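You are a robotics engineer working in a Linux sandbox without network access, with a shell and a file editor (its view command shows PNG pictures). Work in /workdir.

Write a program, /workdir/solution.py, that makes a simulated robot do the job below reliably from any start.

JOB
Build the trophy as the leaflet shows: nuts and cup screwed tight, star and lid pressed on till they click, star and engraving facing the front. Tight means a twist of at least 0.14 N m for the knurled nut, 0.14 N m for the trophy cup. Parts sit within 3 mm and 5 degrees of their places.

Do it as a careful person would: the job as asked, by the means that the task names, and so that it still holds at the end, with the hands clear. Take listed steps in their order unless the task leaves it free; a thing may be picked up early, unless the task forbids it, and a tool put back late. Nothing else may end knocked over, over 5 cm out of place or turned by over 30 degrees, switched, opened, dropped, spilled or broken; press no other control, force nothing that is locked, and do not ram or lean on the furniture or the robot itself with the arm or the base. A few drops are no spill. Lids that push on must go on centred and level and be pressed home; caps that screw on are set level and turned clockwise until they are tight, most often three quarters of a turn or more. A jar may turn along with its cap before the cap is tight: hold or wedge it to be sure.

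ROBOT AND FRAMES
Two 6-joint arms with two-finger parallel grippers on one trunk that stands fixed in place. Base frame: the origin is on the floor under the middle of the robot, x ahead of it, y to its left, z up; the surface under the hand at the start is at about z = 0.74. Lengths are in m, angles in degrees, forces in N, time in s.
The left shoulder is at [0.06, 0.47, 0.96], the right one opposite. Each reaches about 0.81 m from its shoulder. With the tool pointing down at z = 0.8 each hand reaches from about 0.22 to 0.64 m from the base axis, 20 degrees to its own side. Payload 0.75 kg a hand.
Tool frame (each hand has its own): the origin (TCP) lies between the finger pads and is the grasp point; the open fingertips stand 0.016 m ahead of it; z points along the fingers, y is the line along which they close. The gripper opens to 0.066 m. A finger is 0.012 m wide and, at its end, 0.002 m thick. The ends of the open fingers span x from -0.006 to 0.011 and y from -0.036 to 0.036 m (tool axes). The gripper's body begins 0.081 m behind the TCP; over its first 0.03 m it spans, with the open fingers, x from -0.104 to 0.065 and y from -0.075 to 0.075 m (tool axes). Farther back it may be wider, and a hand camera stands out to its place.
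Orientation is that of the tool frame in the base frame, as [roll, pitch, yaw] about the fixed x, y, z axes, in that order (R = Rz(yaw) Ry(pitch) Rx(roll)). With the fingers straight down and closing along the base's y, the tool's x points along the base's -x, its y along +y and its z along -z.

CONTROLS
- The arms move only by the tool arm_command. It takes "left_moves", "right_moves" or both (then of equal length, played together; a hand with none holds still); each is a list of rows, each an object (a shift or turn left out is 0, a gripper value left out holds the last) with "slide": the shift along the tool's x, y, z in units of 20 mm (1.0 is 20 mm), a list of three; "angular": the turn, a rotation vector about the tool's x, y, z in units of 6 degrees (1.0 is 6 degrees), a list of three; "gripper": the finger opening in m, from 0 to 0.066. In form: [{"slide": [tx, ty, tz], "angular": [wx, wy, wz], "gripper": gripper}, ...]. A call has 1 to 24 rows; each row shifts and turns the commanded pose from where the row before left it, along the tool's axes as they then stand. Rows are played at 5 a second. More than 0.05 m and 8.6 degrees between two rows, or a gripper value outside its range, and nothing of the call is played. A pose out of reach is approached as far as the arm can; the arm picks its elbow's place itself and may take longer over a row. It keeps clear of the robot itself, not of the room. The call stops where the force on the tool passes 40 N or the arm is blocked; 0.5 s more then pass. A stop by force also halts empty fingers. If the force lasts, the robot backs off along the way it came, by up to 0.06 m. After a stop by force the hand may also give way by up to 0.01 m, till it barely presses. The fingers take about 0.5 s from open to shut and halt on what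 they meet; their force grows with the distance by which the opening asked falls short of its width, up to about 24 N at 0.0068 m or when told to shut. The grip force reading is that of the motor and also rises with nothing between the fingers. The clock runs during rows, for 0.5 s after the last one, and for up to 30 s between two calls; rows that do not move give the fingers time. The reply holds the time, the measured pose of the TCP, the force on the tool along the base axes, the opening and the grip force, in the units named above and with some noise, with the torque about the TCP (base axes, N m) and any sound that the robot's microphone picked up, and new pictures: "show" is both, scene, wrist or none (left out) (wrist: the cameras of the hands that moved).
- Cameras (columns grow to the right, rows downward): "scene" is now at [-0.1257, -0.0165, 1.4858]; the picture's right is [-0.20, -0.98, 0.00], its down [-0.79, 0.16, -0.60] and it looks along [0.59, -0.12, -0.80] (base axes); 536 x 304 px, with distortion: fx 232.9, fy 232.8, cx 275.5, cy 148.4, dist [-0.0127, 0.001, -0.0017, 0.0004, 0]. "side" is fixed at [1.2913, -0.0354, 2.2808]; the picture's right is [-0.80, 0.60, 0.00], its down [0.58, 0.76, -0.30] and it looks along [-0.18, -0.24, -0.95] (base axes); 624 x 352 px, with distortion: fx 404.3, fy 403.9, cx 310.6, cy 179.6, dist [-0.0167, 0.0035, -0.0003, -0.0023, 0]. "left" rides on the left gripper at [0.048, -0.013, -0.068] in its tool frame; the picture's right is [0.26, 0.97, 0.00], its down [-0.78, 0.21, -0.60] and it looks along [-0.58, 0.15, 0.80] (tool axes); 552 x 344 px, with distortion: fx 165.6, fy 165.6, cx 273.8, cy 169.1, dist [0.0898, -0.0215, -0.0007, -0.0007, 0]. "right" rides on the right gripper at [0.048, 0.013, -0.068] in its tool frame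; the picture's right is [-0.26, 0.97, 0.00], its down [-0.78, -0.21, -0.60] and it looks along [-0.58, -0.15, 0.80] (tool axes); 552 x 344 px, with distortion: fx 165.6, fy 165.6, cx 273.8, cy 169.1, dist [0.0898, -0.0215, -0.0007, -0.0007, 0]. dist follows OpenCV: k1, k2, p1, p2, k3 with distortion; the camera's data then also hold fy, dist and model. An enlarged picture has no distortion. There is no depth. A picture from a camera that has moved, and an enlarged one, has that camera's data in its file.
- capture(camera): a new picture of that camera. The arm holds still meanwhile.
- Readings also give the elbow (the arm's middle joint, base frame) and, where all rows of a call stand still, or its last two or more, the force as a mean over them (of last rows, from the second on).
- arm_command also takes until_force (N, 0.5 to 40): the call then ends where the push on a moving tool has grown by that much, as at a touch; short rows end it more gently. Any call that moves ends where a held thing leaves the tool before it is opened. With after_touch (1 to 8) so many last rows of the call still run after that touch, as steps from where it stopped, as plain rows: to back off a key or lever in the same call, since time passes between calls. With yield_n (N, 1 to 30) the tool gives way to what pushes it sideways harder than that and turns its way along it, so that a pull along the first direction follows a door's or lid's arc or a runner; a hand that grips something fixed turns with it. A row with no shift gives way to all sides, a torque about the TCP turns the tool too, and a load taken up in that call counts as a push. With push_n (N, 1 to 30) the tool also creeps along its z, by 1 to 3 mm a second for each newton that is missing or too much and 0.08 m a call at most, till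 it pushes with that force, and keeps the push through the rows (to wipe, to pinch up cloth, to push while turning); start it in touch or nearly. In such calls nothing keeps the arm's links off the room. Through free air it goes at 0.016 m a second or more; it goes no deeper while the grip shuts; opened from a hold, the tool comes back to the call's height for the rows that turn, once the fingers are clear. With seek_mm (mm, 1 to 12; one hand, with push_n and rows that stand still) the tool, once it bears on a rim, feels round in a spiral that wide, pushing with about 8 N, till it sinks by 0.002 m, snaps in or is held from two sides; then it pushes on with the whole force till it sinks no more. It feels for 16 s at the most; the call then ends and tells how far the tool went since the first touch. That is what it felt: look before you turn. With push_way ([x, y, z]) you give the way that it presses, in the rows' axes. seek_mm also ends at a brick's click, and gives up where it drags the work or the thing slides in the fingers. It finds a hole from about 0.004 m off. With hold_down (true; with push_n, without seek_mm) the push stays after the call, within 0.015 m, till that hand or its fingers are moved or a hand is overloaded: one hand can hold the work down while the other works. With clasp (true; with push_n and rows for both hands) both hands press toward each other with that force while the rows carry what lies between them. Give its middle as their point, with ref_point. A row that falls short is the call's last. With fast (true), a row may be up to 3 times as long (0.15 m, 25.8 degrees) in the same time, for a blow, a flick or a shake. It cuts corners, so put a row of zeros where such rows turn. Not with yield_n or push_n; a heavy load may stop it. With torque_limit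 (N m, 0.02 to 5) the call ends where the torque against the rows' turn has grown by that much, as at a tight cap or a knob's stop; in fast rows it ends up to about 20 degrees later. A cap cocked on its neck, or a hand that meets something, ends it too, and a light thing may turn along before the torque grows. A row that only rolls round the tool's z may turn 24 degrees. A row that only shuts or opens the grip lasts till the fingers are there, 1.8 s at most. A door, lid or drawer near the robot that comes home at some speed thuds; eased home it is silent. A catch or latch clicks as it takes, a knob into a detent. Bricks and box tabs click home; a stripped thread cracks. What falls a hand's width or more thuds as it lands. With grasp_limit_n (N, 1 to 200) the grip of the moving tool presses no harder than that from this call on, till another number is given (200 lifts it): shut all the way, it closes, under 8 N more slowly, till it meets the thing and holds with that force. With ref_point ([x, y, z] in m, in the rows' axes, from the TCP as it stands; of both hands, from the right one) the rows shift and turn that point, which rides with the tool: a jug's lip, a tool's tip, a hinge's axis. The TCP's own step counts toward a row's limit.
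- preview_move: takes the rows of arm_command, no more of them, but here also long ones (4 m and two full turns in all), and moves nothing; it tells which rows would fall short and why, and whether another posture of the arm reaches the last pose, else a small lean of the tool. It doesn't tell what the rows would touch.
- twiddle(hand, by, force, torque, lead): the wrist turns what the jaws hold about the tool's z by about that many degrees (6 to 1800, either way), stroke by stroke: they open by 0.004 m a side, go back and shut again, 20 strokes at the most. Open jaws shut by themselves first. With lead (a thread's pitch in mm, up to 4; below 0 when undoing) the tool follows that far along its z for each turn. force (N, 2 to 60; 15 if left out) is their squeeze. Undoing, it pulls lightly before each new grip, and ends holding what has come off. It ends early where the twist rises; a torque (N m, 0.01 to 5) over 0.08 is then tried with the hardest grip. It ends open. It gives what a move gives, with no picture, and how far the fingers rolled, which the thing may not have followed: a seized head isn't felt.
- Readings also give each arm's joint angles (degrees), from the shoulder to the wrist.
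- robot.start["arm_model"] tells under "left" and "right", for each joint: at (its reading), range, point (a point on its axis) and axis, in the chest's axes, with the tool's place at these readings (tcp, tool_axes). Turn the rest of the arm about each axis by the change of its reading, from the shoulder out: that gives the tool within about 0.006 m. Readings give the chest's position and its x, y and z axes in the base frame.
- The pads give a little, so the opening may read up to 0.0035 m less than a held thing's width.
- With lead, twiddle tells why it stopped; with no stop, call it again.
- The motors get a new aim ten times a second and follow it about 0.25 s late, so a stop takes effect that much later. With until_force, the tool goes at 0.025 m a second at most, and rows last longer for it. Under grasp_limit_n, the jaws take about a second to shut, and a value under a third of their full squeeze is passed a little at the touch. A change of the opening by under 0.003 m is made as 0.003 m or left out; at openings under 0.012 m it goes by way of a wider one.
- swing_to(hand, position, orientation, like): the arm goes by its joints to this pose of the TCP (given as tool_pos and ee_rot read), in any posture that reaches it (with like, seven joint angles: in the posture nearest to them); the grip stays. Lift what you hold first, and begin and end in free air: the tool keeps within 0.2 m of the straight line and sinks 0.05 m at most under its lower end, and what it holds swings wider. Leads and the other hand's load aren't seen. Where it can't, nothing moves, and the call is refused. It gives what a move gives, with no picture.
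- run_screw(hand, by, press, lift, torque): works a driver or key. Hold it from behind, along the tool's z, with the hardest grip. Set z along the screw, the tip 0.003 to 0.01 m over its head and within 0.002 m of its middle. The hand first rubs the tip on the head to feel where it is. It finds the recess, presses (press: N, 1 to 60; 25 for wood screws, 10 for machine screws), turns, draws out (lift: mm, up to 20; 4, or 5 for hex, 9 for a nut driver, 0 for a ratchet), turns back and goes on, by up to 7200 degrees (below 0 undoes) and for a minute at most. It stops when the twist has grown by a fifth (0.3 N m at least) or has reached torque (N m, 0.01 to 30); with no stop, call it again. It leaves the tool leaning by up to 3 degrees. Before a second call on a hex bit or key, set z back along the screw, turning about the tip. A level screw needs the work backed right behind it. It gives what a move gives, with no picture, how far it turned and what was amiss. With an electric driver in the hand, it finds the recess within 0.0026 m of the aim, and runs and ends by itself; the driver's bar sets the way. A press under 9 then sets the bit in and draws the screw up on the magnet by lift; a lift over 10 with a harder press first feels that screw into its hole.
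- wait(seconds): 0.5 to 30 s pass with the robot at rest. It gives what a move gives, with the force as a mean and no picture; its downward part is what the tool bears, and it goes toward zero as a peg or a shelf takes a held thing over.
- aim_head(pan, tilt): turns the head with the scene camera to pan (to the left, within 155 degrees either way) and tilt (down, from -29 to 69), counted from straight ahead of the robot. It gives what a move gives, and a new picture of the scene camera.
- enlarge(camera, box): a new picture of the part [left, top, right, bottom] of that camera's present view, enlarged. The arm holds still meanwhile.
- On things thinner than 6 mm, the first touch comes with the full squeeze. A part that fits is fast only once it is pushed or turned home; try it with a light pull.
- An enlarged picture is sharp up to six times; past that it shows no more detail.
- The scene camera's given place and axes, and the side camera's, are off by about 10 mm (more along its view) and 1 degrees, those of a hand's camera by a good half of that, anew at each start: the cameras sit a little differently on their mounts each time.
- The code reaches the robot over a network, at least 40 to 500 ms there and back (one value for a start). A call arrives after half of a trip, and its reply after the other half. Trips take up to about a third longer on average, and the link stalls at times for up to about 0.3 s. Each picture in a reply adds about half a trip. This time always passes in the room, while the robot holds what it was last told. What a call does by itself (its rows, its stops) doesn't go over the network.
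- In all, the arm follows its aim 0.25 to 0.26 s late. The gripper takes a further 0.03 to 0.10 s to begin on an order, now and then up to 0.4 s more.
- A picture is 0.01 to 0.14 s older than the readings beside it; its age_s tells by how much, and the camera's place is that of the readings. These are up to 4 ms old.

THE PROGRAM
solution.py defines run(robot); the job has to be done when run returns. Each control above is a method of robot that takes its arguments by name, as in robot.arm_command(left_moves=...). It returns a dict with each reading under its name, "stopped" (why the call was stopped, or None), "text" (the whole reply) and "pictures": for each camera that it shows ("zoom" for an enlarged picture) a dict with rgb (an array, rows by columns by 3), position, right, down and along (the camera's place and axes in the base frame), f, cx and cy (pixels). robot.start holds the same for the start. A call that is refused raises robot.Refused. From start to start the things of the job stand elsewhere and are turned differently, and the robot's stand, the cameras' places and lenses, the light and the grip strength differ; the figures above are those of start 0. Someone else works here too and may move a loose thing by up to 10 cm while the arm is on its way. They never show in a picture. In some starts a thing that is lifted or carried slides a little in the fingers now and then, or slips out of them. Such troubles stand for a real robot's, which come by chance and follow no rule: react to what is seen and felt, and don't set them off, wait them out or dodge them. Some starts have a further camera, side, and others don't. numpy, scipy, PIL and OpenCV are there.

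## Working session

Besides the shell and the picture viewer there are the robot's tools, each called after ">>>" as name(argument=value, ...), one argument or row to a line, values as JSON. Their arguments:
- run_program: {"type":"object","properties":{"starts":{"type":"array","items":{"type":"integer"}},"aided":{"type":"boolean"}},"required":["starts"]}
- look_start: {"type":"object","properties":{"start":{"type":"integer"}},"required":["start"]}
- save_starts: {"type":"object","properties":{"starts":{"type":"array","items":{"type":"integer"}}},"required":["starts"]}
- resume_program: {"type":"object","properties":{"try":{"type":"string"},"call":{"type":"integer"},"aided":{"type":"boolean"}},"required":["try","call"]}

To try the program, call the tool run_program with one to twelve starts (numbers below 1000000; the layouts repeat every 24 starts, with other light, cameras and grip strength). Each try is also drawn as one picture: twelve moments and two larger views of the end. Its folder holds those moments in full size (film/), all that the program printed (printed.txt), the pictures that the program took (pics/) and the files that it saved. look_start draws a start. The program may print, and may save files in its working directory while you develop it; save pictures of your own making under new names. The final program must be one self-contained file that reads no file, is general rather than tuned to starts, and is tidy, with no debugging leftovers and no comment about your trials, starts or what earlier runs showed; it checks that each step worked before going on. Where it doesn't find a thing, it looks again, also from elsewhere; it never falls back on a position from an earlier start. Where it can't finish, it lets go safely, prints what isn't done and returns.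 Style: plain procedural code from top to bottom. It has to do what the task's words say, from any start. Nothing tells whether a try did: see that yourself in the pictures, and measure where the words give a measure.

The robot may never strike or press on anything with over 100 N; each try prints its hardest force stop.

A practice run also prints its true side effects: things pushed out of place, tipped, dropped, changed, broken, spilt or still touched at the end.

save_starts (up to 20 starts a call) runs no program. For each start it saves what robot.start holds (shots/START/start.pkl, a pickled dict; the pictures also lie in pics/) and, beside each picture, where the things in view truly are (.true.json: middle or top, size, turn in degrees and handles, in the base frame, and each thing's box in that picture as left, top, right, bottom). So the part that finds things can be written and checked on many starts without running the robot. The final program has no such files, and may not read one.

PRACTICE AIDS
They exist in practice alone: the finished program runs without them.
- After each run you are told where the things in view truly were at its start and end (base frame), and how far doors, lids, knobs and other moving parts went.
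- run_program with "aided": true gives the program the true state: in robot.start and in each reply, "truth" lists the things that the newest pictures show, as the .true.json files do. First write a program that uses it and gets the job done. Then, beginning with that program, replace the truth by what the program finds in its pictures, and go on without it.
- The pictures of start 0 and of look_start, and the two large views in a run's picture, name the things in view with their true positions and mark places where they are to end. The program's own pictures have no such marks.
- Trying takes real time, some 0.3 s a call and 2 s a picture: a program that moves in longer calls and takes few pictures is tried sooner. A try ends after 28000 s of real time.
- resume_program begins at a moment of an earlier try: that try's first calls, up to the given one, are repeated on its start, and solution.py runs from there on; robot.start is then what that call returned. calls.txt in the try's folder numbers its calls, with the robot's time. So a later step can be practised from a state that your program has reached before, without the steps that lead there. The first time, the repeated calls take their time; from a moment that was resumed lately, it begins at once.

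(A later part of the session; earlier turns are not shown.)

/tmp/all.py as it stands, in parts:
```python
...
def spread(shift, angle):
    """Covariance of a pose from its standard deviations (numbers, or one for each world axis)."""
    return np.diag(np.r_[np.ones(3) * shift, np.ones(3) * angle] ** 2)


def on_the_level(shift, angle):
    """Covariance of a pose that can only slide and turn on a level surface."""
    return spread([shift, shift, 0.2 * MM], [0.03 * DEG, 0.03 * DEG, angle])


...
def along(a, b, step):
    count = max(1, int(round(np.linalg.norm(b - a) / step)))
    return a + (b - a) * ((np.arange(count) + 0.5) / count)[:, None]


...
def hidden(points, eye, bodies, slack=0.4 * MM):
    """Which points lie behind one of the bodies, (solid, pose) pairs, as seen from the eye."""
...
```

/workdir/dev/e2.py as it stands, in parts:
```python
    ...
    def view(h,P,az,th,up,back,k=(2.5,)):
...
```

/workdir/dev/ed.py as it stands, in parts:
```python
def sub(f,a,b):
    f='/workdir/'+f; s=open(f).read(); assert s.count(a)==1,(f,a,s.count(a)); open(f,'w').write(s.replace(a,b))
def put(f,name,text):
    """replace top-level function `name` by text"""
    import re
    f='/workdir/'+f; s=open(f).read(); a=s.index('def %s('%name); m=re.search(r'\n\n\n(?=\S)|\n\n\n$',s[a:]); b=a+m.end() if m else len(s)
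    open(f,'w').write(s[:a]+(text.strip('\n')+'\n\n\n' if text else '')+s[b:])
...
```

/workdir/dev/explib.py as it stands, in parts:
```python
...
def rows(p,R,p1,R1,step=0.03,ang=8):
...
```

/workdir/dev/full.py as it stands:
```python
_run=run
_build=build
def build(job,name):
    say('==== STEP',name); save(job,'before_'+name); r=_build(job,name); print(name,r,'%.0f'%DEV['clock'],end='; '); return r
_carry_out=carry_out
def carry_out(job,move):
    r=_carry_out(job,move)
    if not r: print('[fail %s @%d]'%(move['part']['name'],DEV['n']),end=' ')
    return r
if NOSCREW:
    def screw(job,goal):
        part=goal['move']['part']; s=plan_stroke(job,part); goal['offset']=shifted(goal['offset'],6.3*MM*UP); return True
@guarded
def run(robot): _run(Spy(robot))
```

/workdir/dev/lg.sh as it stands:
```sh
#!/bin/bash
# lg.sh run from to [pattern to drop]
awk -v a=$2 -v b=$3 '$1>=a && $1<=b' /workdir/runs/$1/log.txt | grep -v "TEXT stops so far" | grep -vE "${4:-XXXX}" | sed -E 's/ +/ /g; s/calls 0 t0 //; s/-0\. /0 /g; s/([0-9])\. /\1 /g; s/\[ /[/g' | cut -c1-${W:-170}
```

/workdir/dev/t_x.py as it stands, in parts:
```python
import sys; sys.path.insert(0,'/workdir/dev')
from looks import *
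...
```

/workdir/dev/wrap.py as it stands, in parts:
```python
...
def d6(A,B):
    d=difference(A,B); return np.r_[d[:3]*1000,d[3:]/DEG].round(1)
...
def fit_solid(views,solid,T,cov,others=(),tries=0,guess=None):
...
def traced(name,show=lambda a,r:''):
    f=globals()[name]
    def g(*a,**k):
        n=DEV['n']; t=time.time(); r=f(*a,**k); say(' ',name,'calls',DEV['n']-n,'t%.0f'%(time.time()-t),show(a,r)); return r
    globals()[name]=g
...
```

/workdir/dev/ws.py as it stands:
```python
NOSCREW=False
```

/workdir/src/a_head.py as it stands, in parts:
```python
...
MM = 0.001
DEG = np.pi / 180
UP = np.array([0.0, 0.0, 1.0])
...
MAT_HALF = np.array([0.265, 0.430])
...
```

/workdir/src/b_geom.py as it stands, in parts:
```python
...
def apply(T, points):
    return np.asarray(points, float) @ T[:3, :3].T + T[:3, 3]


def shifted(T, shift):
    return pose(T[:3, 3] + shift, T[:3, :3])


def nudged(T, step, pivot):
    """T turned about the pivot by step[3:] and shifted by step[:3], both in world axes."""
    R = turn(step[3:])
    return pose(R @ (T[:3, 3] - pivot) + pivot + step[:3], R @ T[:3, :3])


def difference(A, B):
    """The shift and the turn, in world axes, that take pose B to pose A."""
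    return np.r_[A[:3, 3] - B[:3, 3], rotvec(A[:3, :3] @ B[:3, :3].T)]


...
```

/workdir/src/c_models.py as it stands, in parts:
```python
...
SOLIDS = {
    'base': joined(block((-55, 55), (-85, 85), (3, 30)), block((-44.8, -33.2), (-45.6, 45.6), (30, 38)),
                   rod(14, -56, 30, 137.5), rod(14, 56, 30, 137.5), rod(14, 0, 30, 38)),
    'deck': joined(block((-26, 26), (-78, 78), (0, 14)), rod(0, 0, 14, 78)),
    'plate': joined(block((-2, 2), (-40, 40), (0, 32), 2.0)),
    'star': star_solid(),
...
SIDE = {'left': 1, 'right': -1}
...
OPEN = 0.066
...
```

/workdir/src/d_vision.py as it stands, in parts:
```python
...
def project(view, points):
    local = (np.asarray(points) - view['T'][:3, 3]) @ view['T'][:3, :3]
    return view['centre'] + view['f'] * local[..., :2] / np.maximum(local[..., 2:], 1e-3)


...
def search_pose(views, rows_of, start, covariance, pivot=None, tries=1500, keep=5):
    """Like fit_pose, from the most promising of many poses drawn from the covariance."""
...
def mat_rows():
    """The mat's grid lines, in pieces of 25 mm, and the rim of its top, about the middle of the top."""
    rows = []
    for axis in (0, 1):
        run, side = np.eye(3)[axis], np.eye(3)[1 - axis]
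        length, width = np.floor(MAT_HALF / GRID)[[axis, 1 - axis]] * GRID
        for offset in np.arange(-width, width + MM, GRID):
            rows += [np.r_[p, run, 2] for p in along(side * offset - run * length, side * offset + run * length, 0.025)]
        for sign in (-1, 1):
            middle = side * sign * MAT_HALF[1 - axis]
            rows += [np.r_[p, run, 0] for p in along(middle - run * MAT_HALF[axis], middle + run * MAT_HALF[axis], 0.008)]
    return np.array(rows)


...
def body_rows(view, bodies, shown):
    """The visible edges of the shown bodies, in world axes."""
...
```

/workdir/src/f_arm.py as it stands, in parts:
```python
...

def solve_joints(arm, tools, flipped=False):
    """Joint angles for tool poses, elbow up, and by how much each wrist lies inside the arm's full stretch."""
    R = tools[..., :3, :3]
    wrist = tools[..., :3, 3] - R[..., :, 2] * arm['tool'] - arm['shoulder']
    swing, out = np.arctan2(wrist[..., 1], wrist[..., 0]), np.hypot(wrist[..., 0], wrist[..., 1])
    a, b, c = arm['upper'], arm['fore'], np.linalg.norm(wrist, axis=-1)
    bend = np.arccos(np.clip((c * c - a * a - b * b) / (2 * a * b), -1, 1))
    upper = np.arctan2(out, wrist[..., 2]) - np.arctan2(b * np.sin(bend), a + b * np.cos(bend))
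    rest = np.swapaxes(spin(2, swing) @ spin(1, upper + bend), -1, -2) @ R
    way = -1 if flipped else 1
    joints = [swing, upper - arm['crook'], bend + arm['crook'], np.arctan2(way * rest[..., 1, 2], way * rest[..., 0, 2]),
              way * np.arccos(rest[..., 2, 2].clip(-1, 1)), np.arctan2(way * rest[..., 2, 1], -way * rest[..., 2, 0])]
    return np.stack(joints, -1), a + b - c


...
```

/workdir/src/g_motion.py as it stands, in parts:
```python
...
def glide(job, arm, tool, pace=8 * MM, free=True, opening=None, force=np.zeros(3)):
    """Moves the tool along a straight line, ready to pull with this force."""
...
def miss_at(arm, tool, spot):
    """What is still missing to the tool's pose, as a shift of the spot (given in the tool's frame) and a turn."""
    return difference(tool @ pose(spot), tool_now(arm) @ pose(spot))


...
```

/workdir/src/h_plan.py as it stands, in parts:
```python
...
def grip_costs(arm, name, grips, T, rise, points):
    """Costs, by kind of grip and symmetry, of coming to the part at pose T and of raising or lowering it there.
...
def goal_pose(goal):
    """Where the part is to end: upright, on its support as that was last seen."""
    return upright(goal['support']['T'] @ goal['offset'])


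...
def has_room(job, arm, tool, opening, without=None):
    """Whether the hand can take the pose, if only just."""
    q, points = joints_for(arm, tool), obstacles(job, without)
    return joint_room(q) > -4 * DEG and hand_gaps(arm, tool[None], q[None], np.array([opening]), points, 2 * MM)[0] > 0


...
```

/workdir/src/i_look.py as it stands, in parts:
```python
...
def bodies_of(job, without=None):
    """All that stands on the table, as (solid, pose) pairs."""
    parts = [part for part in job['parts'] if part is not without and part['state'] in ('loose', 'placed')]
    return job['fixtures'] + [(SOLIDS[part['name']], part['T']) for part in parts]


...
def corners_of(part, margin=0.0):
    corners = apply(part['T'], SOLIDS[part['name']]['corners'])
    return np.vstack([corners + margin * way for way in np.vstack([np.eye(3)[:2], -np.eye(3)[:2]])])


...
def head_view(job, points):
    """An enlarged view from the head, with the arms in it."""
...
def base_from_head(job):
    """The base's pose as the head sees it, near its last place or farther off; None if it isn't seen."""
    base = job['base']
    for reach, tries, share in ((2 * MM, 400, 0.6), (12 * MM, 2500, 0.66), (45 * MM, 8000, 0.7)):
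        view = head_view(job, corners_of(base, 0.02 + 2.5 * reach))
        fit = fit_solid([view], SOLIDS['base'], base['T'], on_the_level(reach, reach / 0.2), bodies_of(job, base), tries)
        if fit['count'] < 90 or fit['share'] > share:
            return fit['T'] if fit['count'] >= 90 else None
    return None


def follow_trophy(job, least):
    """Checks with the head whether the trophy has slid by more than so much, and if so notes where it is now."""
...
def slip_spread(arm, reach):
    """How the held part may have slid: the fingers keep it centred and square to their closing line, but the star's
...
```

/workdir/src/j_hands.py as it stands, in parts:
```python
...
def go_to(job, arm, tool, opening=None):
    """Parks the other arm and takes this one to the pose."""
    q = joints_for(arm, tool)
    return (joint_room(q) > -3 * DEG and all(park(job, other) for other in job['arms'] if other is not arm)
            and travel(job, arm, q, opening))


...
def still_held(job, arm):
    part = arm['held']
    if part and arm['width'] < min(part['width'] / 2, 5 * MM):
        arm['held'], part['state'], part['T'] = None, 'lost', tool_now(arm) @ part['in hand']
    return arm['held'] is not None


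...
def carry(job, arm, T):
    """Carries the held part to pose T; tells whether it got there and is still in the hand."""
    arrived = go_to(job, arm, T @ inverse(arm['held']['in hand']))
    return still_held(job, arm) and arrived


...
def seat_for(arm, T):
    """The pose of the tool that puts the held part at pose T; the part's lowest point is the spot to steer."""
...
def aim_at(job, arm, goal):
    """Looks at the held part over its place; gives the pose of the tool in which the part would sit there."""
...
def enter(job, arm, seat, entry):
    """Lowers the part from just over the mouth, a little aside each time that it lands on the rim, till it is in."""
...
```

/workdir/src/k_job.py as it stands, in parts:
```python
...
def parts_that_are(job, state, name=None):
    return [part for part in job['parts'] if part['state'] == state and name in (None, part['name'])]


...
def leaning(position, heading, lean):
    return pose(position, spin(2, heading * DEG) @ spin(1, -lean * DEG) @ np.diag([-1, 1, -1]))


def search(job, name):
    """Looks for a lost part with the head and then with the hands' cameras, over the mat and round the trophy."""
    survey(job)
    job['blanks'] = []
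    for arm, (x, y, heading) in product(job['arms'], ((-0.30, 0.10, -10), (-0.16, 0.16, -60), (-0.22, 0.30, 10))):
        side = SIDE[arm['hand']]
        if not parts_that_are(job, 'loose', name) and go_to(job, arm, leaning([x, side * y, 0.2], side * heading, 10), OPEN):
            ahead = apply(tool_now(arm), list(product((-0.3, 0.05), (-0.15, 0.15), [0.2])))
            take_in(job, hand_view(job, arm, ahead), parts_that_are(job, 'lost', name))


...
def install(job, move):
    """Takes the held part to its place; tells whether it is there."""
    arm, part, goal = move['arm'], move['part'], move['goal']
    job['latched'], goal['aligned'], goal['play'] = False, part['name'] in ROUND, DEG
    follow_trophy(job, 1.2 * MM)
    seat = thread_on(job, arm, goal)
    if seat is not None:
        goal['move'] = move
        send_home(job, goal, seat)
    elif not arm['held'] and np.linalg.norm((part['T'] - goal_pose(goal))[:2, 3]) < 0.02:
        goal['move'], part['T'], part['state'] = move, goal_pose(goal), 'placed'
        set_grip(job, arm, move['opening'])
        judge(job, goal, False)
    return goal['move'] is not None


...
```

```bash
cd /workdir; cat > /tmp/e.py <<'EOF'
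import sys; sys.path.insert(0,'/workdir/dev')
from ed import *
put('src/j_hands.py','thread_on','''
def with_room(job, arm, seat, planned, most):
    """The seat, leaned toward the planned pose by so much at the most, as the hand needs room; None without room."""
    lean = difference(planned, seat) * [0, 0, 0, 1, 1, 0]
    lean *= min(1, most / max(np.linalg.norm(lean), 1e-6))
    tools = [nudged(seat, share * lean, apply(seat, arm['held']['spot'])) for share in (0, 0.5, 1)]
    return next((tool for tool in tools if has_room(job, arm, tool, arm['width'])), None)


def thread_on(job, move):
    """Brings the held part over its place and lowers it till it has entered; gives the tool's pose at the seat."""
    arm, goal = move['arm'], move['goal']
    over, most = (goal['entry'] + 12 * MM) * UP, (1 if goal['finish'] == 'screw' else 3) * DEG
    if not carry(job, arm, shifted(goal_pose(goal), over)):
        return None
    for attempt in range(8):
        seat = aim_at(job, arm, goal)
        if not still_held(job, arm):
            return None
        if seat is None:
            follow_trophy(job, 1.2 * MM)
            seat = seat_for(arm, goal_pose(goal))
        else:
            seat = with_room(job, arm, seat, goal_pose(goal) @ move['grip'], most)
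            if seat is None:
                return None
            close = np.linalg.norm(miss_at(arm, seat, arm['held']['spot']) * np.r_[1, 1, 0, 0.08, 0.08, 0.08]) < 6 * MM
            if close and enter(job, arm, seat, goal['entry']):
                return seat
        if not still_held(job, arm):
            return None
        glide(job, arm, shifted(seat, over + attempt % 3 * 2 * MM * UP), 5 * MM)
    return None
''')
sub('src/k_job.py',"thread_on(job, arm, goal)","thread_on(job, move)")
EOF
./py /tmp/e.py; cat >> dev/wrap.py <<'EOF'
traced('with_room',lambda a,r:'NONE' if r is None else 'lean %s'%d6(r,a[2])[3:])
EOF
./mk.sh dev/ws.py dev/full.py; cat src/b_geom.py | sed -n 1,72p; W=170 dev/lg.sh 036_start57 306 350 "TEXT|glide|settle|travel|fit base|has_room|base_from"
```

```text
2443 solution.py
# ---------------------------------------------------------------- poses

def unit(v):
    v = np.asarray(v, float)
    return v / np.maximum(np.linalg.norm(v, axis=-1, keepdims=True), 1e-12)


def turn(rotvec):
    return Rotation.from_rotvec(np.array(rotvec, float)).as_matrix()


def rotvec(R):
    return Rotation.from_matrix(np.array(R, float)).as_rotvec()


def spin(axis, angles):
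    c, s, R = np.cos(angles), np.sin(angles), np.zeros(np.shape(angles) + (3, 3))
    i, j = (axis + 1) % 3, (axis + 2) % 3
    R[..., axis, axis], R[..., i, i], R[..., j, j], R[..., i, j], R[..., j, i] = 1, c, c, -s, s
    return R


def pose(position=(0, 0, 0), R=np.eye(3)):
    T = np.eye(4)
    T[:3, :3], T[:3, 3] = R, position
    return T


def inverse(T):
    return pose(-T[:3, :3].T @ T[:3, 3], T[:3, :3].T)


def apply(T, points):
    return np.asarray(points, float) @ T[:3, :3].T + T[:3, 3]


def shifted(T, shift):
    return pose(T[:3, 3] + shift, T[:3, :3])


def nudged(T, step, pivot):
    """T turned about the pivot by step[3:] and shifted by step[:3], both in world axes."""
    R = turn(step[3:])
    return pose(R @ (T[:3, 3] - pivot) + pivot + step[:3], R @ T[:3, :3])


def difference(A, B):
    """The shift and the turn, in world axes, that take pose B to pose A."""
    return np.r_[A[:3, 3] - B[:3, 3], rotvec(A[:3, :3] @ B[:3, :3].T)]


def between(A, B, share):
    return nudged(A, share * difference(B, A), A[:3, 3])


def least_turn(a, b):
    """The smallest rotation that takes direction a to direction b."""
    axis = np.cross(a, b)
    angle = np.arctan2(np.linalg.norm(axis), np.dot(a, b))
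    if np.linalg.norm(axis) < 1e-9:
        axis = np.cross(a, [0.6, 0.8, 0.1])
    return turn(unit(axis) * angle)


def tilt_of(T):
    return np.arccos(np.clip(T[2, 2], -1, 1))


def upright(T):
    return pose(T[:3, 3], least_turn(T[:3, 2], UP) @ T[:3, :3])


 308 610 1142 set_grip calls 1 t5 0.0 -> 22.5
 308 610 1142 take_hold calls 3 t9 -> True
 309 612 1149 pick calls 7 t28 -> True
 313 616 1157 reg sh0.80 n575 su2 corr [0.6 0.4 -0.2 0.1 0 0.1] sd [0.04 0.06 0.06] tries 100 t0.1
 313 616 1157 fit measure_held nut sh0.90 n110 su2 moved [0.3 0.7 0.8 -0.1 0.4 0 ] at [-131.4 -54.6 149.5] tilt 0.2 t0.0
 313 616 1157 fit measure_held nut sh0.90 n110 su0 moved [0.3 0.7 0.8 -0.1 0.5 0 ] at [-131.4 -54.6 149.5] tilt 0.3 t0.1
 313 616 1157 fit measure_held nut sh0.87 n111 su2 moved [0.1 0.3 1 -0.3 0.2 0 ] at [-131.6 -55 149.6] tilt 0.2 t0.0
 314 618 1159 steer calls 1 t2 at [2 0.4 2.6 -0.1 0.2 0.2] w [-3.4 -2 3.4 -0.06 0.25 0.19]
 315 619 1160 steer calls 1 t1 at [1 -0.8 -1.1 -1 0.3 0 ] w [-2.4 -1.5 -0.1 0.23 -0.24 -0.19]
 316 620 1162 steer calls 1 t2 at [0.2 -0.6 -1.7 -0.4 0.7 0.1] w [0.9 2.6 0.8 0.08 -0.26 -0.12]
 317 621 1164 steer calls 1 t1 at [-0.6 0.4 -1.6 0 0.8 0.4] w [9.2 6.7 2.5 -0.16 0.13 0.12]
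 318 622 1167 steer calls 1 t4 at [0.9 -0.2 0.7 -1 0 0 ] w [5.3 1.7 1.8 -0.12 0.31 0.24]
 319 623 1174 steer calls 1 t7 at [0.4 0.3 4 -0.4 0.3 0.5] w [-11.8 -6.3 2.5 0.1 -0.4 -0.17]
 320 624 1183 steer calls 1 t8 at [0.4 0.2 4.4 -0.2 0.4 0.4] w [10.9 7.3 9 -0.22 0.14 0.18]
 321 625 1190 steer calls 1 t7 at [-0.4 -0.5 1.9 -0.3 0.6 0.2] w [28.4 18.5 -1.8 -0.09 0.04 0.04]
 322 626 1191 steer calls 1 t2 at [-0.4 -0.3 1.3 -0.2 0.4 0.3] w [-4.7 -3.8 1.3 -0.24 0.26 0.19]
 323 627 1193 steer calls 1 t2 at [0.3 0.9 2.9 0.1 0.1 0.3] w [5.6 4.9 5.1 -0.31 0.31 0.21]
 324 628 1196 steer calls 1 t3 at [0.9 0 4 -0.3 0 0.4] w [-12.3 -9.3 3.3 0.11 0.01 0.01]
 325 629 1204 steer calls 1 t7 at [1 -0.1 4.4 -0.1 0.1 0.3] w [-3.8 -2.8 6.1 0.05 -0.3 -0.08]
 326 630 1212 steer calls 1 t8 at [-0.9 -0.4 -2 -0.6 0.6 0.2] w [11.1 8 -6.1 0.06 -0.34 -0.15]
 327 631 1213 steer calls 1 t2 at [0 0.1 -0.5 -0.2 0.3 0.4] w [3 2 -2.5 -0.21 0.18 0.18]
 328 632 1215 steer calls 1 t2 at [0.6 0.3 1.5 -0.2 0.6 -0.1] w [-15.6 -12.5 1.3 -0.04 0.17 0.08]
 329 633 1220 steer calls 1 t4 at [0.4 0.8 4.2 -0.2 0.4 0.4] w [-14.9 -8.9 1.2 0.06 -0.27 -0.14]
 330 634 1225 steer calls 1 t5 at [0.2 0.8 4.6 -0.1 0.5 0.4] w [-16.7 -9.8 3.4 0.16 -0.39 -0.25]
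 331 636 1230 steer calls 1 t4 at [1 -1 -1.5 0 0.5 -0.2] w [-6 -3.2 -8.8 0.18 -0.17 -0.15]
 332 637 1231 steer calls 1 t1 at [-0.6 -1.7 0 0 0.8 0.5] w [-11.4 -6 -6.3 0.1 -0.37 -0.17]
 333 638 1233 steer calls 1 t2 at [0.5 -0.4 1.2 0.2 0.3 0.2] w [4.1 1.2 -3.5 -0.12 0.33 0.26]
 334 639 1235 steer calls 1 t2 at [0.4 0.9 1 -0.1 0.3 0.1] w [-6.2 -6 3.1 -0.13 0.38 0.16]
 335 640 1239 steer calls 1 t4 at [0.6 0.8 3.9 -0.1 0.3 0.1] w [-10.8 -8 3.2 -0.04 0.07 0.03]
 336 641 1244 steer calls 1 t5 at [0.8 -0.6 0.1 -0.5 0.7 -0.2] w [-22.2 -16.2 2.4 0.26 -0.35 -0.17]
 336 641 1244 enter calls 23 t87 True at [1.7 0.6 7.1 -0.5 0.7 -0.2]
 336 641 1244 thread_on calls 26 t94 -> True
 337 642 1250 steer calls 1 t6 at [1.6 0.5 0 -0.3 0.6 0.4] w [7.9 5 8.8 -0.1 -0.15 -0.05]
 337 642 1250 bear_down calls 1 t6 F3 at [1.6 0.5 7.2 -0.3 0.6 0.4] w [7.9 5 8.8 -0.1 -0.15 -0.05]
 338 643 1256 steer calls 1 t6 at [1.7 0.6 0 0.1 0.6 0.9] w [-2.3 -1.6 7.5 0.03 -0.44 -0.13]
 338 643 1256 bear_down calls 1 t6 F4 at [1.7 0.6 7.1 0.1 0.6 0.9] w [-2.3 -1.6 7.5 0.03 -0.44 -0.13]
 339 645 1271 twist True 50 moved [0.1 1.5 0 0.3 -0.2 -49.9] width 22.2 w [-17.2 -18.7 3.2 0.34 -0.15 0.16]
 341 648 1286 set_grip calls 1 t10 36.5 -> 36.1
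 343 651 1289 reg sh0.86 n178 su3 corr [0.1 0.3 0.3 -0.1 0 -0.2] sd [0.05 0.06 0.09] tries 100 t0.0
 343 651 1289 fit <genexpr> nut sh0.88 n142 su0 moved [0.5 0.5 0.1 0.1 0.1 0 ] at [-130.3 -55.1 133.1] tilt 0.2 t0.0
 343 651 1289 fit <genexpr> nut sh0.50 n100 su5 moved [0.3 0.5 -5.6 0 0 0 ] at [-130.5 -55.2 120.3] tilt 0.0 t0.0
 343 651 1289 height_on_place nut 7.23 at [0.4 0.5 7.2 0 0 0 ] TRUE []
 343 651 1289 judge calls 1 t1 nut felt False done False
 343 651 1289 carry_out calls 41 t169 -> True
 344 651 1291 plan_stroke calls 0 t1 == stroke right az80 ln44 q[31,55,41,40,58,-62] 70 cost 6.2
 346 656 1298 reg sh0.75 n264 su4 corr [0.4 0.4 -0.7 0 0 0.2] sd [0.05 0.07 0.09] tries 100 t0.1
 346 656 1298 fit <genexpr> nut sh0.85 n143 su1 moved [0.7 0.2 -0.7 -0.5 0.4 0 ] at [-129.6 -55 132.4] tilt 0.7 t0.0
 346 656 1298 fit <genexpr> nut sh0.42 n109 su3 moved [1.5 1.5 -1.3 0.3 -0.4 0 ] at [-128.8 -53.6 124.5] tilt 0.4 t0.0
 346 656 1298 height_on_place nut 6.55 at [1.1 0.7 6.6 0 0 0 ] TRUE []
 349 662 1304 steer calls 1 t1 at [-0.5 0.1 0.3 -1 -0.5 -0.6] w [1.8 -0.8 1.8 -0.06 0.3 0.29]
 350 666 1320 quick_stroke calls 1 t16 None [-1 0.1 -1.8 -0.3 0.1 -0.2]
```

```bash
cd /workdir; awk 'length>120 {print FILENAME":"FNR": "$0}' src/*.py; cat src/a_head.py; python3 -m pyflakes --version 2>/dev/null
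```

```text
src/d_vision.py:182:             rows += [np.r_[p, run, 0] for p in along(middle - run * MAT_HALF[axis], middle + run * MAT_HALF[axis], 0.008)]
src/d_vision.py:205:     return np.vstack([rows[~hidden(rows[:, :3], eye, bodies + view['screens'], -2 * MM)], body_rows(view, bodies, steady)])
src/d_vision.py:213:     """Finds the correction that the camera's pose needs for the mat and the steady bodies to lie where they are seen."""
src/d_vision.py:224:     With tries it is a search. With a guess, an earlier fit, it keeps only what the views tell beyond the model's flaws."""
src/d_vision.py:240:             corners = cv2.convexHull((16 * project(view, apply(T, piece['corners'])).clip(-9999, 9999)).astype(np.int32))
src/f_arm.py:39:     joints = [swing, upper - arm['crook'], bend + arm['crook'], np.arctan2(way * rest[..., 1, 2], way * rest[..., 0, 2]),
src/h_plan.py:83:     return np.minimum(np.maximum(x - 0.185, z - 0.860), np.maximum(np.hypot(x - 0.06, np.abs(y) - 0.47) - 0.12, z - 0.93)).min(1)
src/h_plan.py:340:     takes, ends = (np.array([grip_costs(arm, 'base', grips, at, 0, points) for arm in job['arms']]) for at in (base['T'], T))
src/i_look.py:85:         fit = fit_solid([view], SOLIDS['base'], base['T'], on_the_level(reach, reach / 0.2), bodies_of(job, base), tries)
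src/i_look.py:113:     fit = search_pose(views, rows_of, np.eye(4), spread([6 * MM, 4 * MM, 7 * MM], 0.45 * DEG), arm['mount'][:3, 3], 4000, 8)
src/i_look.py:128:     lowest = apply(T, solid['corners'])[:, 2].min() + (0.03 * np.ptp(solid['corners'][:, 1]) / 2 if abs(up[2]) < 0.9 else 0)
src/i_look.py:164:     fits = [fit_solid(views, solid, T, slip_spread(arm, reach * MM), others, tries) for reach, tries in ((1, 400), (4.5, 2000))]
src/k_job.py:56:         if not parts_that_are(job, 'loose', name) and go_to(job, arm, leaning([x, side * y, 0.2], side * heading, 10), OPEN):
src/k_job.py:64:     for x, y, z, heading, lean in ((-0.14, 0.15, 0.21, -35, 15), (-0.09, 0.17, 0.17, -70, 30), (-0.17, 0.10, 0.16, -10, 25)):
src/k_job.py:86:     fit = fit_solid(views[0] + views[1], SOLIDS['base'], base['T'], on_the_level(2 * MM, DEG), bodies_of(job, base), 500)
"""Builds the trophy with two soft arms, steered by the head camera and the hand cameras.

The mat's printed grid is the ruler of the job: every picture is registered against it, which gives the true pose
of the camera and so of the hand. Parts are found and measured by fitting their outlines to the edges in pictures.
Poses are 4 x 4 matrices in the mat's frame: its origin is the middle of the mat's top, x points away from the robot.
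"""
import re
from itertools import product

import cv2
import numpy as np
from scipy.spatial import ConvexHull
from scipy.spatial.distance import cdist
from scipy.spatial.transform import Rotation

MM = 0.001
DEG = np.pi / 180
UP = np.array([0.0, 0.0, 1.0])
TABLE_HEIGHT = 0.740
TABLE_Z = -0.012
MAT_HALF = np.array([0.265, 0.430])
GRID = 0.050
```

```bash
cd /workdir; cat > /tmp/e.py <<'EOF'
import sys; sys.path.insert(0,'/workdir/dev')
from ed import *
sub('src/d_vision.py',"""            middle = side * sign * MAT_HALF[1 - axis]
            rows += [np.r_[p, run, 0] for p in along(middle - run * MAT_HALF[axis], middle + run * MAT_HALF[axis], 0.008)]
""","""            middle, half = side * sign * MAT_HALF[1 - axis], run * MAT_HALF[axis]
            rows += [np.r_[p, run, 0] for p in along(middle - half, middle + half, 0.008)]
""")
sub('src/d_vision.py',"""    return np.vstack([rows[~hidden(rows[:, :3], eye, bodies + view['screens'], -2 * MM)], body_rows(view, bodies, steady)])
""","""    rows = rows[~hidden(rows[:, :3], eye, bodies + view['screens'], -2 * MM)]
    return np.vstack([rows, body_rows(view, bodies, steady)])
""")
sub('src/d_vision.py',"Finds the correction that the camera's pose needs for the mat and the steady bodies to lie where they are seen.","Finds the correction of the camera's pose with which the mat and the steady bodies lie where they are seen.")
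sub('src/d_vision.py',"With tries it is a search. With a guess, an earlier fit, it keeps only what the views tell beyond the model's flaws.","With tries it is a search. With a guess, an earlier fit, it keeps only what tells beyond the model's flaws.")
sub('src/d_vision.py',"""            corners = cv2.convexHull((16 * project(view, apply(T, piece['corners'])).clip(-9999, 9999)).astype(np.int32))
            cv2.fillConvexPoly(mask, corners, 1, cv2.LINE_8, 4)
""","""            pixels = project(view, apply(T, piece['corners'])).clip(-9999, 9999)
            cv2.fillConvexPoly(mask, cv2.convexHull((16 * pixels).astype(np.int32)), 1, cv2.LINE_8, 4)
""")
sub('src/f_arm.py',"""    joints = [swing, upper - arm['crook'], bend + arm['crook'], np.arctan2(way * rest[..., 1, 2], way * rest[..., 0, 2]),
              way * np.arccos(rest[..., 2, 2].clip(-1, 1)), np.arctan2(way * rest[..., 2, 1], -way * rest[..., 2, 0])]
    return np.stack(joints, -1), a + b - c
""","""    return np.stack([swing, upper - arm['crook'], bend + arm['crook'], np.arctan2(rest[..., 1, 2], rest[..., 0, 2]),
                     np.arccos(rest[..., 2, 2].clip(-1, 1)), np.arctan2(rest[..., 2, 1], -rest[..., 2, 0])], -1)
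""")
sub('src/f_arm.py',"""    way = -1 if flipped else 1
""","")
sub('src/f_arm.py','''def solve_joints(arm, tools, flipped=False):
    """Joint angles for tool poses, elbow up, and by how much each wrist lies inside the arm's full stretch."""''','''def solve_joints(arm, tools):
    """Joint angles for tool poses, elbow up; the arm is stretched out toward a pose that it can't reach."""''')
sub('src/h_plan.py',"""    return np.minimum(np.maximum(x - 0.185, z - 0.860), np.maximum(np.hypot(x - 0.06, np.abs(y) - 0.47) - 0.12, z - 0.93)).min(1)
""","""    from_deck = np.maximum(x - 0.185, z - 0.860)
    from_mounts = np.maximum(np.hypot(x - 0.06, np.abs(y) - 0.47) - 0.12, z - 0.93)
    return np.minimum(from_deck, from_mounts).min(1)
""")
sub('src/h_plan.py',"""    takes, ends = (np.array([grip_costs(arm, 'base', grips, at, 0, points) for arm in job['arms']]) for at in (base['T'], T))
""","""    takes, ends = (np.array([grip_costs(arm, 'base', grips, at, 0, points) for arm in job['arms']])
                   for at in (base['T'], T))
""")
sub('src/i_look.py',"""        view = head_view(job, corners_of(base, 0.02 + 2.5 * reach))
        fit = fit_solid([view], SOLIDS['base'], base['T'], on_the_level(reach, reach / 0.2), bodies_of(job, base), tries)
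""","""        view, doubt = head_view(job, corners_of(base, 0.02 + 2.5 * reach)), on_the_level(reach, reach / 0.2)
        fit = fit_solid([view], SOLIDS['base'], base['T'], doubt, bodies_of(job, base), tries)
""")
sub('src/i_look.py',"""    fit = search_pose(views, rows_of, np.eye(4), spread([6 * MM, 4 * MM, 7 * MM], 0.45 * DEG), arm['mount'][:3, 3], 4000, 8)
""","""    doubt = spread([6 * MM, 4 * MM, 7 * MM], 0.45 * DEG)
    fit = search_pose(views, rows_of, np.eye(4), doubt, arm['mount'][:3, 3], 4000, 8)
""")
sub('src/i_look.py',"""    lowest = apply(T, solid['corners'])[:, 2].min() + (0.03 * np.ptp(solid['corners'][:, 1]) / 2 if abs(up[2]) < 0.9 else 0)
""","""    facet = 0.015 * np.ptp(solid['corners'][:, 1]) if abs(up[2]) < 0.9 else 0
    lowest = apply(T, solid['corners'])[:, 2].min() + facet
""")
sub('src/i_look.py',"""    fits = [fit_solid(views, solid, T, slip_spread(arm, reach * MM), others, tries) for reach, tries in ((1, 400), (4.5, 2000))]
""","""    fits = [fit_solid(views, solid, T, slip_spread(arm, reach * MM), others, tries)
            for reach, tries in ((1, 400), (4.5, 2000))]
""")
sub('src/k_job.py',"""        side = SIDE[arm['hand']]
        if not parts_that_are(job, 'loose', name) and go_to(job, arm, leaning([x, side * y, 0.2], side * heading, 10), OPEN):
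""","""        lookout = leaning([x, SIDE[arm['hand']] * y, 0.2], SIDE[arm['hand']] * heading, 10)
        if not parts_that_are(job, 'loose', name) and go_to(job, arm, lookout, OPEN):
""")
sub('src/k_job.py',"""    for x, y, z, heading, lean in ((-0.14, 0.15, 0.21, -35, 15), (-0.09, 0.17, 0.17, -70, 30), (-0.17, 0.10, 0.16, -10, 25)):
""","""    for x, y, z, heading, lean in ((-0.14, 0.15, 0.21, -35, 15), (-0.09, 0.17, 0.17, -70, 30),
                                   (-0.17, 0.10, 0.16, -10, 25)):
""")
sub('src/k_job.py',"""    fit = fit_solid(views[0] + views[1], SOLIDS['base'], base['T'], on_the_level(2 * MM, DEG), bodies_of(job, base), 500)
""","""    fit = fit_solid(sum(views, []), SOLIDS['base'], base['T'], on_the_level(2 * MM, DEG), bodies_of(job, base), 500)
""")
EOF
./py /tmp/e.py; grep -n "solve_joints\|'limits'\|flipped" src/*.py dev/wrap.py dev/t_plan2.py
```

```text
src/f_arm.py:14:            'limits': np.sort(np.array(model['range'])[used] * signs[:, None] * DEG, axis=1)}
src/f_arm.py:29:def solve_joints(arm, tools):
src/f_arm.py:50:    q = solve_joints(arm, tool)[0]
src/f_arm.py:71:    return solve_joints(arm, inverse(arm['stand']) @ tools @ inverse(arm['tip']))[0] - arm['offsets']
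src/g_motion.py:44:    arm['q'], arm['width'] = solve_joints(arm, read_tool(reply, hand))[0], reply[hand + '_grip_width']
src/i_look.py:33:    arm['q'] = solve_joints(arm, view['T'] @ inverse(arm['given_mount']))[0]
src/j_hands.py:15:        arm['parked'] = travel(job, arm, solve_joints(arm, rest)[0])
dev/t_plan2.py:5:        if other is not arm: other['q']=solve_joints(other,pose([0.28,0.52*SIDE[other['hand']],1.05],np.diag([-1,1,-1])))[0]
```

```bash
cd /workdir; cat src/e_find.py; sed -n 78,230p src/b_geom.py
```

```text
# ---------------------------------------------------------------- finding the parts

COLOURS = {'base': 'grey', 'deck': 'grey', 'collar': 'grey', 'tall column': 'blue', 'short column': 'blue'}
# The ways in which a part can rest, as tilt and roll in degrees; the rare ones only come about by a fall.
USUAL_RESTS = {'star': [(100, 0), (0, 0)], 'cup': [(0, 0), (78, 0)], 'tall column': [(0, 0), (90, 0)],
               'short column': [(0, 0), (90, 0)]}
RARE_RESTS = {'star': [(80, 90)], 'cup': [(180, 0)], 'lid': [(128, 0)], 'nut': [(90, 0)], 'foot': [(180, 0)],
              'riser': [(180, 0), (90, 0)], 'collar': [(90, 0)], 'plate': [(90, 0)]}
MAT = joined(block(MAT_HALF[0] * np.array([-1000, 1000]), MAT_HALF[1] * np.array([-1000, 1000]), (-40, 0), 50))


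def colour_classes(view):
    """Sorts the pixels by their hue beside the mat's: ground (mat or wood), gold, blue, grey and glare."""
    pixels = np.dstack(np.meshgrid(np.arange(view['size'][0]), np.arange(view['size'][1])))
    spots = on_plane(view, pixels, 0)[..., :2]
    on_mat = np.all(np.abs(spots) < MAT_HALF - 3 * MM, axis=2)
    colour = cv2.GaussianBlur(view['colour'], (0, 0), 0.7)
    reference = np.median(colour[view['red']], axis=0) if view['red'].sum() > 500 else np.array([3.2, 0.55, 0.06])
    light, redness, yellowness = np.moveaxis(colour - reference, 2, 0)
    wood = ~on_mat & (np.abs(redness + yellowness) < 0.17) & (yellowness > 0) & (yellowness < 0.45)
    red = (redness > -0.27) & (np.abs(yellowness) < 0.2)
    pale = (redness <= -0.27) & (np.abs(yellowness) < 0.25) & ~wood
    table = np.all((spots > [-0.55, -0.62]) & (spots < [0.3, 0.62]), axis=2) & view['rgb'].any(2)
    return {'ground': wood | red, 'gold': table & (yellowness >= 0.2) & ~(wood | pale), 'grey': table & pale,
            'blue': table & (yellowness < -0.25), 'glare': pale & (light > 0.45)}


def rests(name, spot):
    """Orientations in which the part may lie near the spot: (rotation, leans on the mat's rim, is rare)."""
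    flat = []
    for rare, table in enumerate((USUAL_RESTS.get(name, [(0, 0)]), RARE_RESTS.get(name, []))):
        for tilt, roll in table:
            alike = tilt in (0, 180) and name in ROUND
            half = tilt == 0 or name in REVERSIBLE
            yaws = [0] if alike else np.arange(0, 180 if half else 360, 12)
            flat += [(spin(2, yaw * DEG) @ spin(1, tilt * DEG) @ spin(2, roll * DEG), False, rare) for yaw in yaws]
    over = np.abs(spot[:2]) - MAT_HALF
    if abs(over.max()) > SOLIDS[name]['radius'] + 20 * MM or name in ('base', 'deck', 'plate'):
        return flat
    hinge = np.cross(UP, np.eye(3)[over.argmax()] * np.sign(spot[over.argmax()]))
    return flat + [(turn(hinge * lean * DEG) @ R, True, rare) for R, _, rare in flat for lean in (14, 28, 40)
                   if not rare and (lean < 30 or R[2, 2] > 0.9)]


def on_sight_line(view, pixel, solid, R, level):
    """The pose that puts the solid's middle at the pixel and its lowest point at the level."""
    offsets = (solid['corners'] - solid['middle']) @ R.T
    return pose(on_plane(view, pixel, level - offsets[:, 2].min()) - R @ solid['middle'], R)


def rested(view, pixel, name, R, leaning):
    """Where on the pixel's line of sight the part can rest in this orientation, or None."""
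    solid = SOLIDS[name]
    T = on_sight_line(view, pixel, solid, R, DECK_REST if name == 'deck' else 0)
    if not leaning and np.all(np.abs(apply(T, solid['middle'])[:2]) < MAT_HALF + 3 * MM):
        return T
    T = on_sight_line(view, pixel, solid, R, TABLE_Z)
    gap = depth_outside(MAT, apply(T, solid['skin'])).min()
    return T if gap > -4 * MM and (gap < 3 * MM or not leaning) else None


def evidence_for(view, evidence, solid, T):
    """The area, in square millimetres, over which the evidence speaks for the solid, and its share of the outline."""
    pixels = project(view, apply(T, solid['corners']))
    part, slices = window(view, pixels.min(0) - 1, pixels.max(0) + 2)
    if part['size'].min() < 3:
        return 0.0, 0.0
    values = evidence[slices][silhouette(part, [(solid, T)]) > 0]
    pixel_size = (apply(T, solid['middle']) - view['T'][:3, 3]) @ view['T'][:3, 2] / view['f'] / MM
    return values.sum() * pixel_size ** 2, values.sum() / max(np.count_nonzero(values), 0.3 * len(values), 1)


def best_guess(view, evidence, box, name, others):
    """The pose of the named part that explains a patch of colour best: its outline's fill first, then its edges."""
    solid, middle = SOLIDS[name], (box[0] + box[1]) / 2
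    spot = on_plane(view, middle, 0.01)
    reach = 1.2 * solid['radius'] * view['f'] / max((spot - view['T'][:3, 3]) @ view['T'][:3, 2], 0.05)
    slices = window(view, box[0] - 1.5 * reach, box[1] + 1.5 * reach)[1]
    stamp_view = dict(view, centre=view['centre'] - middle + int(reach), size=np.array([2 * int(reach) + 1] * 2))
    near = np.pad(evidence[slices], int(reach))
    guesses = []
    for R, leaning, rare in rests(name, spot):
        stamp = silhouette(stamp_view, [(solid, on_sight_line(view, middle, solid, R, 0))])
        scores = cv2.matchTemplate(near, stamp.astype(np.float32), cv2.TM_CCORR)
        _, score, _, at = cv2.minMaxLoc(scores)
        T = rested(view, np.add(at, [slices[1].start, slices[0].start]), name, R, leaning)
        if T is not None and score > 0.12 * stamp.sum():
            guesses.append((score * (0.9 if rare else 1), T, leaning, rare))
    guesses.sort(key=lambda guess: -guess[0])
    upright = [guess for guess in guesses[5:] if tilt_of(guess[1]) < 0.1]
    best = {'score': 0.0}
    for _, T, leaning, rare in guesses[:5] + upright[:1]:
        sway = (7 if leaning else 4 if tilt_of(T) > 0.1 else 0.7) * DEG
        fit = fit_solid([view], solid, T, spread([3 * MM, 3 * MM, 0.7 * MM], [sway, sway, 8 * DEG]), others)
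        area, fill = evidence_for(view, evidence, solid, fit['T'])
        chance = (0.7 if tilt_of(T) > 1 and name != 'star' else 1) * (0.9 if rare or leaning else 1)
        score = max(area, 0) ** 0.5 * max(fill, 0) * fit['share'] ** 2 * chance
        if fill > 0.4 and fit['share'] > 0.4 and score > best['score']:
            best = {'score': score, 'name': name, 'T': fit['T'], 'share': fit['share'], 'fill': fill}
    return best


def find_parts(view, names, known):
    """Looks for the named parts among the patches of colour that the known bodies don't explain."""
    classes, names, bodies, found = colour_classes(view), list(names), list(known), []
    explained = cv2.dilate(silhouette(view, known + view['screens']), np.ones((3, 3))) > 0
    for group in (['base', 'deck'], ['tall column', 'short column'], ['collar'],
                  ['plate', 'cup', 'lid', 'foot', 'star', 'riser', 'nut']):
        own, guesses = classes[COLOURS.get(group[0], 'gold')], {}
        while set(group) & set(names):
            evidence = np.select([explained, own, classes['ground'], classes['glare']], [0, 1, -1, 0.6], -0.3)
            patches = cv2.morphologyEx((own & ~explained).astype(np.uint8), cv2.MORPH_OPEN, np.ones((2, 2)))
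            patches = cv2.morphologyEx(patches, cv2.MORPH_CLOSE, np.ones((5, 5)))
            options = []
            for left, top, width, height, area in cv2.connectedComponentsWithStats(patches)[2][1:]:
                box = np.array([[left, top], [left + width, top + height]])
                size = area ** 0.5 * np.linalg.norm(on_plane(view, box.mean(0), 0) - view['T'][:3, 3]) / view['f']
                for name in sorted(set(group) & set(names)):
                    if 0.25 * SOLIDS[name]['radius'] < size < 0.25:
                        key = (name, left, top, area)
                        if key not in guesses:
                            guesses[key] = best_guess(view, evidence.astype(np.float32), box, name, bodies)
                        options.append(guesses[key])
            options = [guess for guess in options if guess['score'] > 0]
            if not options:
                break
            best = max(options, key=lambda guess: guess['score'])
            found.append(best)
            names.remove(best['name'])
            bodies.append((SOLIDS[best['name']], best['T']))
            explained |= cv2.dilate(silhouette(view, bodies[-1:]), np.ones((5, 5))) > 0
            middle = apply(best['T'], SOLIDS[best['name']]['middle'])
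            guesses = {key: guess for key, guess in guesses.items() if 'T' not in guess
                       or np.linalg.norm(apply(guess['T'], SOLIDS[guess['name']]['middle']) - middle) > 0.1}
    return found


def find_mat(view):
    """The mat's rough pose in the base frame, from the largest red patch on the table; None if there is none."""
    pixels = np.argwhere(view['red'])[:, ::-1]
    spots = on_plane(view, pixels, TABLE_HEIGHT - TABLE_Z)
    mask = np.zeros(view['red'].shape, np.uint8)
    mask[tuple(pixels[(spots[:, 0] > 0.15) & (spots[:, 0] < 1.1) & (np.abs(spots[:, 1]) < 0.8)].T[::-1])] = 1
    count, labels, stats, _ = cv2.connectedComponentsWithStats(cv2.morphologyEx(mask, cv2.MORPH_OPEN, np.ones((3, 3))))
    if count < 2:
        return None
    spots = on_plane(view, np.argwhere(labels == 1 + stats[1:, 4].argmax())[:, ::-1], TABLE_HEIGHT - TABLE_Z)
    yaw = (cv2.minAreaRect(spots[:, :2].astype(np.float32))[2] + 45) % 90 - 45
    low, high = np.percentile(spots @ spin(2, yaw * DEG), [0.3, 99.7], axis=0)
    if abs(high[1] - low[1] - 2 * MAT_HALF[1]) > 0.08:
        return None
    return pose(spin(2, yaw * DEG) @ [low[0] + MAT_HALF[0], (low[1] + high[1]) / 2, low[2]], spin(2, yaw * DEG))


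def find_leaflet(view):
    """A block round the leaflet, which stands on the mat's far half and leans back; None if it isn't seen."""
    pixels = np.argwhere(colour_classes(view)['grey'])[:, ::-1]
    spots = on_plane(view, pixels, 0)
    mask = np.zeros(view['size'][::-1], np.uint8)
    mask[tuple(pixels[(spots[:, 0] > 0) & (np.abs(spots[:, 1]) < MAT_HALF[1] + 0.03)].T[::-1])] = 1
    count, labels, stats, _ = cv2.connectedComponentsWithStats(cv2.morphologyEx(mask, cv2.MORPH_OPEN, np.ones((7, 7))))
    if count < 2:
        return None
    spots = on_plane(view, np.argwhere(labels == 1 + stats[1:, 4].argmax())[:, ::-1], 0) / MM
    front = np.percentile(spots[:, 0], 1)
    sides = np.percentile(spots[spots[:, 0] < front + 30, 1], [0, 100])
    if sides[1] - sides[0] < 200:
        return None
    upright = prism([(front - 3, 0), (front + 180, 0), (front + 180, 280), (front + 70, 280)], -sides[1], -sides[0], 5)
    return joined(placed(upright, pose(R=spin(0, np.pi / 2))))


def on_the_level(shift, angle):
    """Covariance of a pose that can only slide and turn on a level surface."""
    return spread([shift, shift, 0.2 * MM], [0.03 * DEG, 0.03 * DEG, angle])


# ---------------------------------------------------------------- solids
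# A solid is a set of convex pieces (what it hides and what it can hit), samples of its edges (what pictures show
# of it) and points on its skin. An edge sample holds a point, a tangent, the normals of the two faces that meet
# there, and 1 where the edge is sharp. Sizes are given in millimetres.

def convex_piece(points):
    hull = ConvexHull(points)
    planes = hull.equations[np.unique(hull.equations.round(5), axis=0, return_index=True)[1]]
    corners = points[hull.vertices]
    middle = (corners.min(0) + corners.max(0)) / 2
    return {'planes': planes, 'corners': corners, 'middle': middle,
            'radius': np.linalg.norm(corners - middle, axis=1).max()}


def along(a, b, step):
    count = max(1, int(round(np.linalg.norm(b - a) / step)))
    return a + (b - a) * ((np.arange(count) + 0.5) / count)[:, None]


def edge_rows(points, tangent, normal_a, normal_b, sharp):
    columns = [np.broadcast_to(c, points.shape) for c in (points, unit(tangent), normal_a, normal_b)]
    return np.hstack(columns + [np.full((len(points), 1), float(sharp))])


def lathe(profile, bores=(), at=(0, 0, 0), sides=72):
    """A turned solid from its (radius, height) outline, bottom to top; bores are circles on its end faces."""
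    profile = np.array(profile, float) * MM
    outline = np.vstack([[0, profile[0, 1]], profile, [0, profile[-1, 1]]])
    slopes = unit(np.diff(outline, axis=0))
    normals = np.c_[slopes[:, 1], -slopes[:, 0]]
    angles = np.arange(sides) * 2 * np.pi / sides

    def ring(rz, a):
        return np.c_[rz[0] * np.cos(a), rz[0] * np.sin(a), np.full(len(a), rz[1])]

    edges, pieces, skin = [], [], []
    for k, corner in enumerate(profile):
        some = angles[::1 if corner[0] > 8 * MM else 3]
        if np.linalg.det(normals[k:k + 2]) > 0:
            edges.append(edge_rows(ring(corner, some), ring((1, 0), some + np.pi / 2), ring(normals[k], some),
                                   ring(normals[k + 1], some), normals[k] @ normals[k + 1] < np.cos(45 * DEG)))
    for radius, height in np.array(bores, float).reshape(-1, 2) * MM:
        face = UP if height > profile[0, 1] else -UP
        edges.append(edge_rows(ring((radius, height), angles[::3]), ring((1, 0), angles[::3] + np.pi / 2),
                               face, face, True))
    for k in range(len(outline) - 1):
        low, high = outline[k], outline[k + 1]
        for rz in np.vstack([low, along(low, high, 5 * MM)]):
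            skin.append(ring(rz, np.linspace(0, 2 * np.pi, int(2 * np.pi * rz[0] / (5 * MM)) + 2)[1:]))
        if high[1] - low[1] > 0.1 * MM:
            pieces.append(convex_piece(np.vstack([ring(low, angles[::3]), ring(high, angles[::3])])))
            for rz in along(low, high, 1.8 * MM):
                edges.append(edge_rows(ring(rz, angles), ring(high - low, angles),
                                       ring(normals[k], angles - np.pi / sides),
                                       ring(normals[k], angles + np.pi / sides), False))
    return placed({'pieces': pieces, 'edges': np.vstack(edges), 'skin': np.vstack(skin)}, pose(np.array(at) * MM))


def prism(outline, low, high, step=2.5):
    """A prism along z over a counter-clockwise outline that is star-shaped about its middle."""
    outline, low, high, step = np.array(outline, float) * MM, low * MM, high * MM, step * MM
    middle = outline.mean(0)
    sides = unit(np.roll(outline, -1, 0) - outline)
    normals = np.c_[sides[:, 1], -sides[:, 0], np.zeros(len(sides))]
    convex = [np.cross(normals[k - 1], normals[k])[2] > 0 for k in range(len(outline))]

    def column(points):
        return np.array([[x, y, z] for x, y in points for z in (low, high)])

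    edges, pieces, skin = [], [], [column(outline)]
    for k, corner in enumerate(outline):
        following = outline[(k + 1) % len(outline)]
        for z, face in ((low, -UP), (high, UP)):
            edges.append(edge_rows(along(np.r_[corner, z], np.r_[following, z], step), np.r_[sides[k], 0],
                                   face, normals[k], True))
        if convex[k]:
            edges.append(edge_rows(along(np.r_[corner, low], np.r_[corner, high], step), UP,
                                   normals[k - 1], normals[k], True))
            pieces.append(convex_piece(column([middle, outline[k - 1], corner, following])))
        for rim in np.vstack([corner, along(corner, following, 2.5 * step)]):
            skin.append(along(np.r_[rim, low], np.r_[rim, high], 2.5 * step))
            skin.append(column(np.vstack([rim, along(rim, middle, 3 * step)])))
    if all(convex):
        pieces = [convex_piece(column(outline))]
    return {'pieces': pieces, 'edges': np.vstack(edges), 'skin': np.vstack(skin)}


def block(xs, ys, zs, step=2.5):
    return prism([(xs[0], ys[0]), (xs[1], ys[0]), (xs[1], ys[1]), (xs[0], ys[1])], zs[0], zs[1], step)


def placed(solid, T):
    R = T[:3, :3]
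    edges = solid['edges'].copy()
    edges[:, :3] = apply(T, edges[:, :3])
    edges[:, 3:12] = (edges[:, 3:12].reshape(-1, 3) @ R.T).reshape(-1, 9)
    return {'pieces': [convex_piece(apply(T, p['corners'])) for p in solid['pieces']], 'edges': edges,
            'skin': apply(T, solid['skin'])}


def joined(*solids):
    whole = {'pieces': [p for s in solids for p in s['pieces']],
             'edges': np.vstack([s['edges'] for s in solids]), 'skin': np.vstack([s['skin'] for s in solids])}
    corners = np.vstack([p['corners'] for p in whole['pieces']])
    whole['corners'] = corners[ConvexHull(corners).vertices]
    whole['middle'] = (corners.min(0) + corners.max(0)) / 2
    whole['radius'] = np.linalg.norm(corners - whole['middle'], axis=1).max()
    return whole


def hidden(points, eye, bodies, slack=0.4 * MM):
    """Which points lie behind one of the bodies, (solid, pose) pairs, as seen from the eye."""
    covered = np.zeros(len(points), bool)
    for solid, T in bodies:
        back = inverse(T)
        start = apply(back, eye)
        rays = apply(back, points) - start
        lengths = np.linalg.norm(rays, axis=1)
        rays = rays / lengths[:, None]
        for piece in solid['pieces']:
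            to_middle = piece['middle'] - start
            reach = rays @ to_middle
            close = np.flatnonzero((to_middle @ to_middle - reach ** 2 < (piece['radius'] - min(slack, 0)) ** 2)
                                   & (lengths > reach - piece['radius']) & ~covered)
            if len(close):
                outside = piece['planes'][:, :3] @ start + piece['planes'][:, 3] + slack
                rate = rays[close] @ piece['planes'][:, :3].T
                crossing = -outside / np.where(np.abs(rate) < 1e-9, 1e-9, rate)
                enter = np.where(rate <= -1e-9, crossing, 0).max(1).clip(0)
                leave = np.where(rate > -1e-9, crossing, np.inf).min(1)
                covered[close] = enter < np.minimum(leave, lengths[close])
    return covered


def depth_outside(solid, points):
    """About how far each point, given in the solid's frame, lies outside the solid (negative inside)."""
    gaps = np.full(len(points), 1.0)
    for piece in solid['pieces']:
        rough = np.linalg.norm(points - piece['middle'], axis=1) - piece['radius']
        close = rough < 30 * MM
        rough[close] = np.maximum(rough[close], (points[close] @ piece['planes'][:, :3].T
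                                                 + piece['planes'][:, 3]).max(1, initial=-1))
        gaps = np.minimum(gaps, rough)
    return gaps
```

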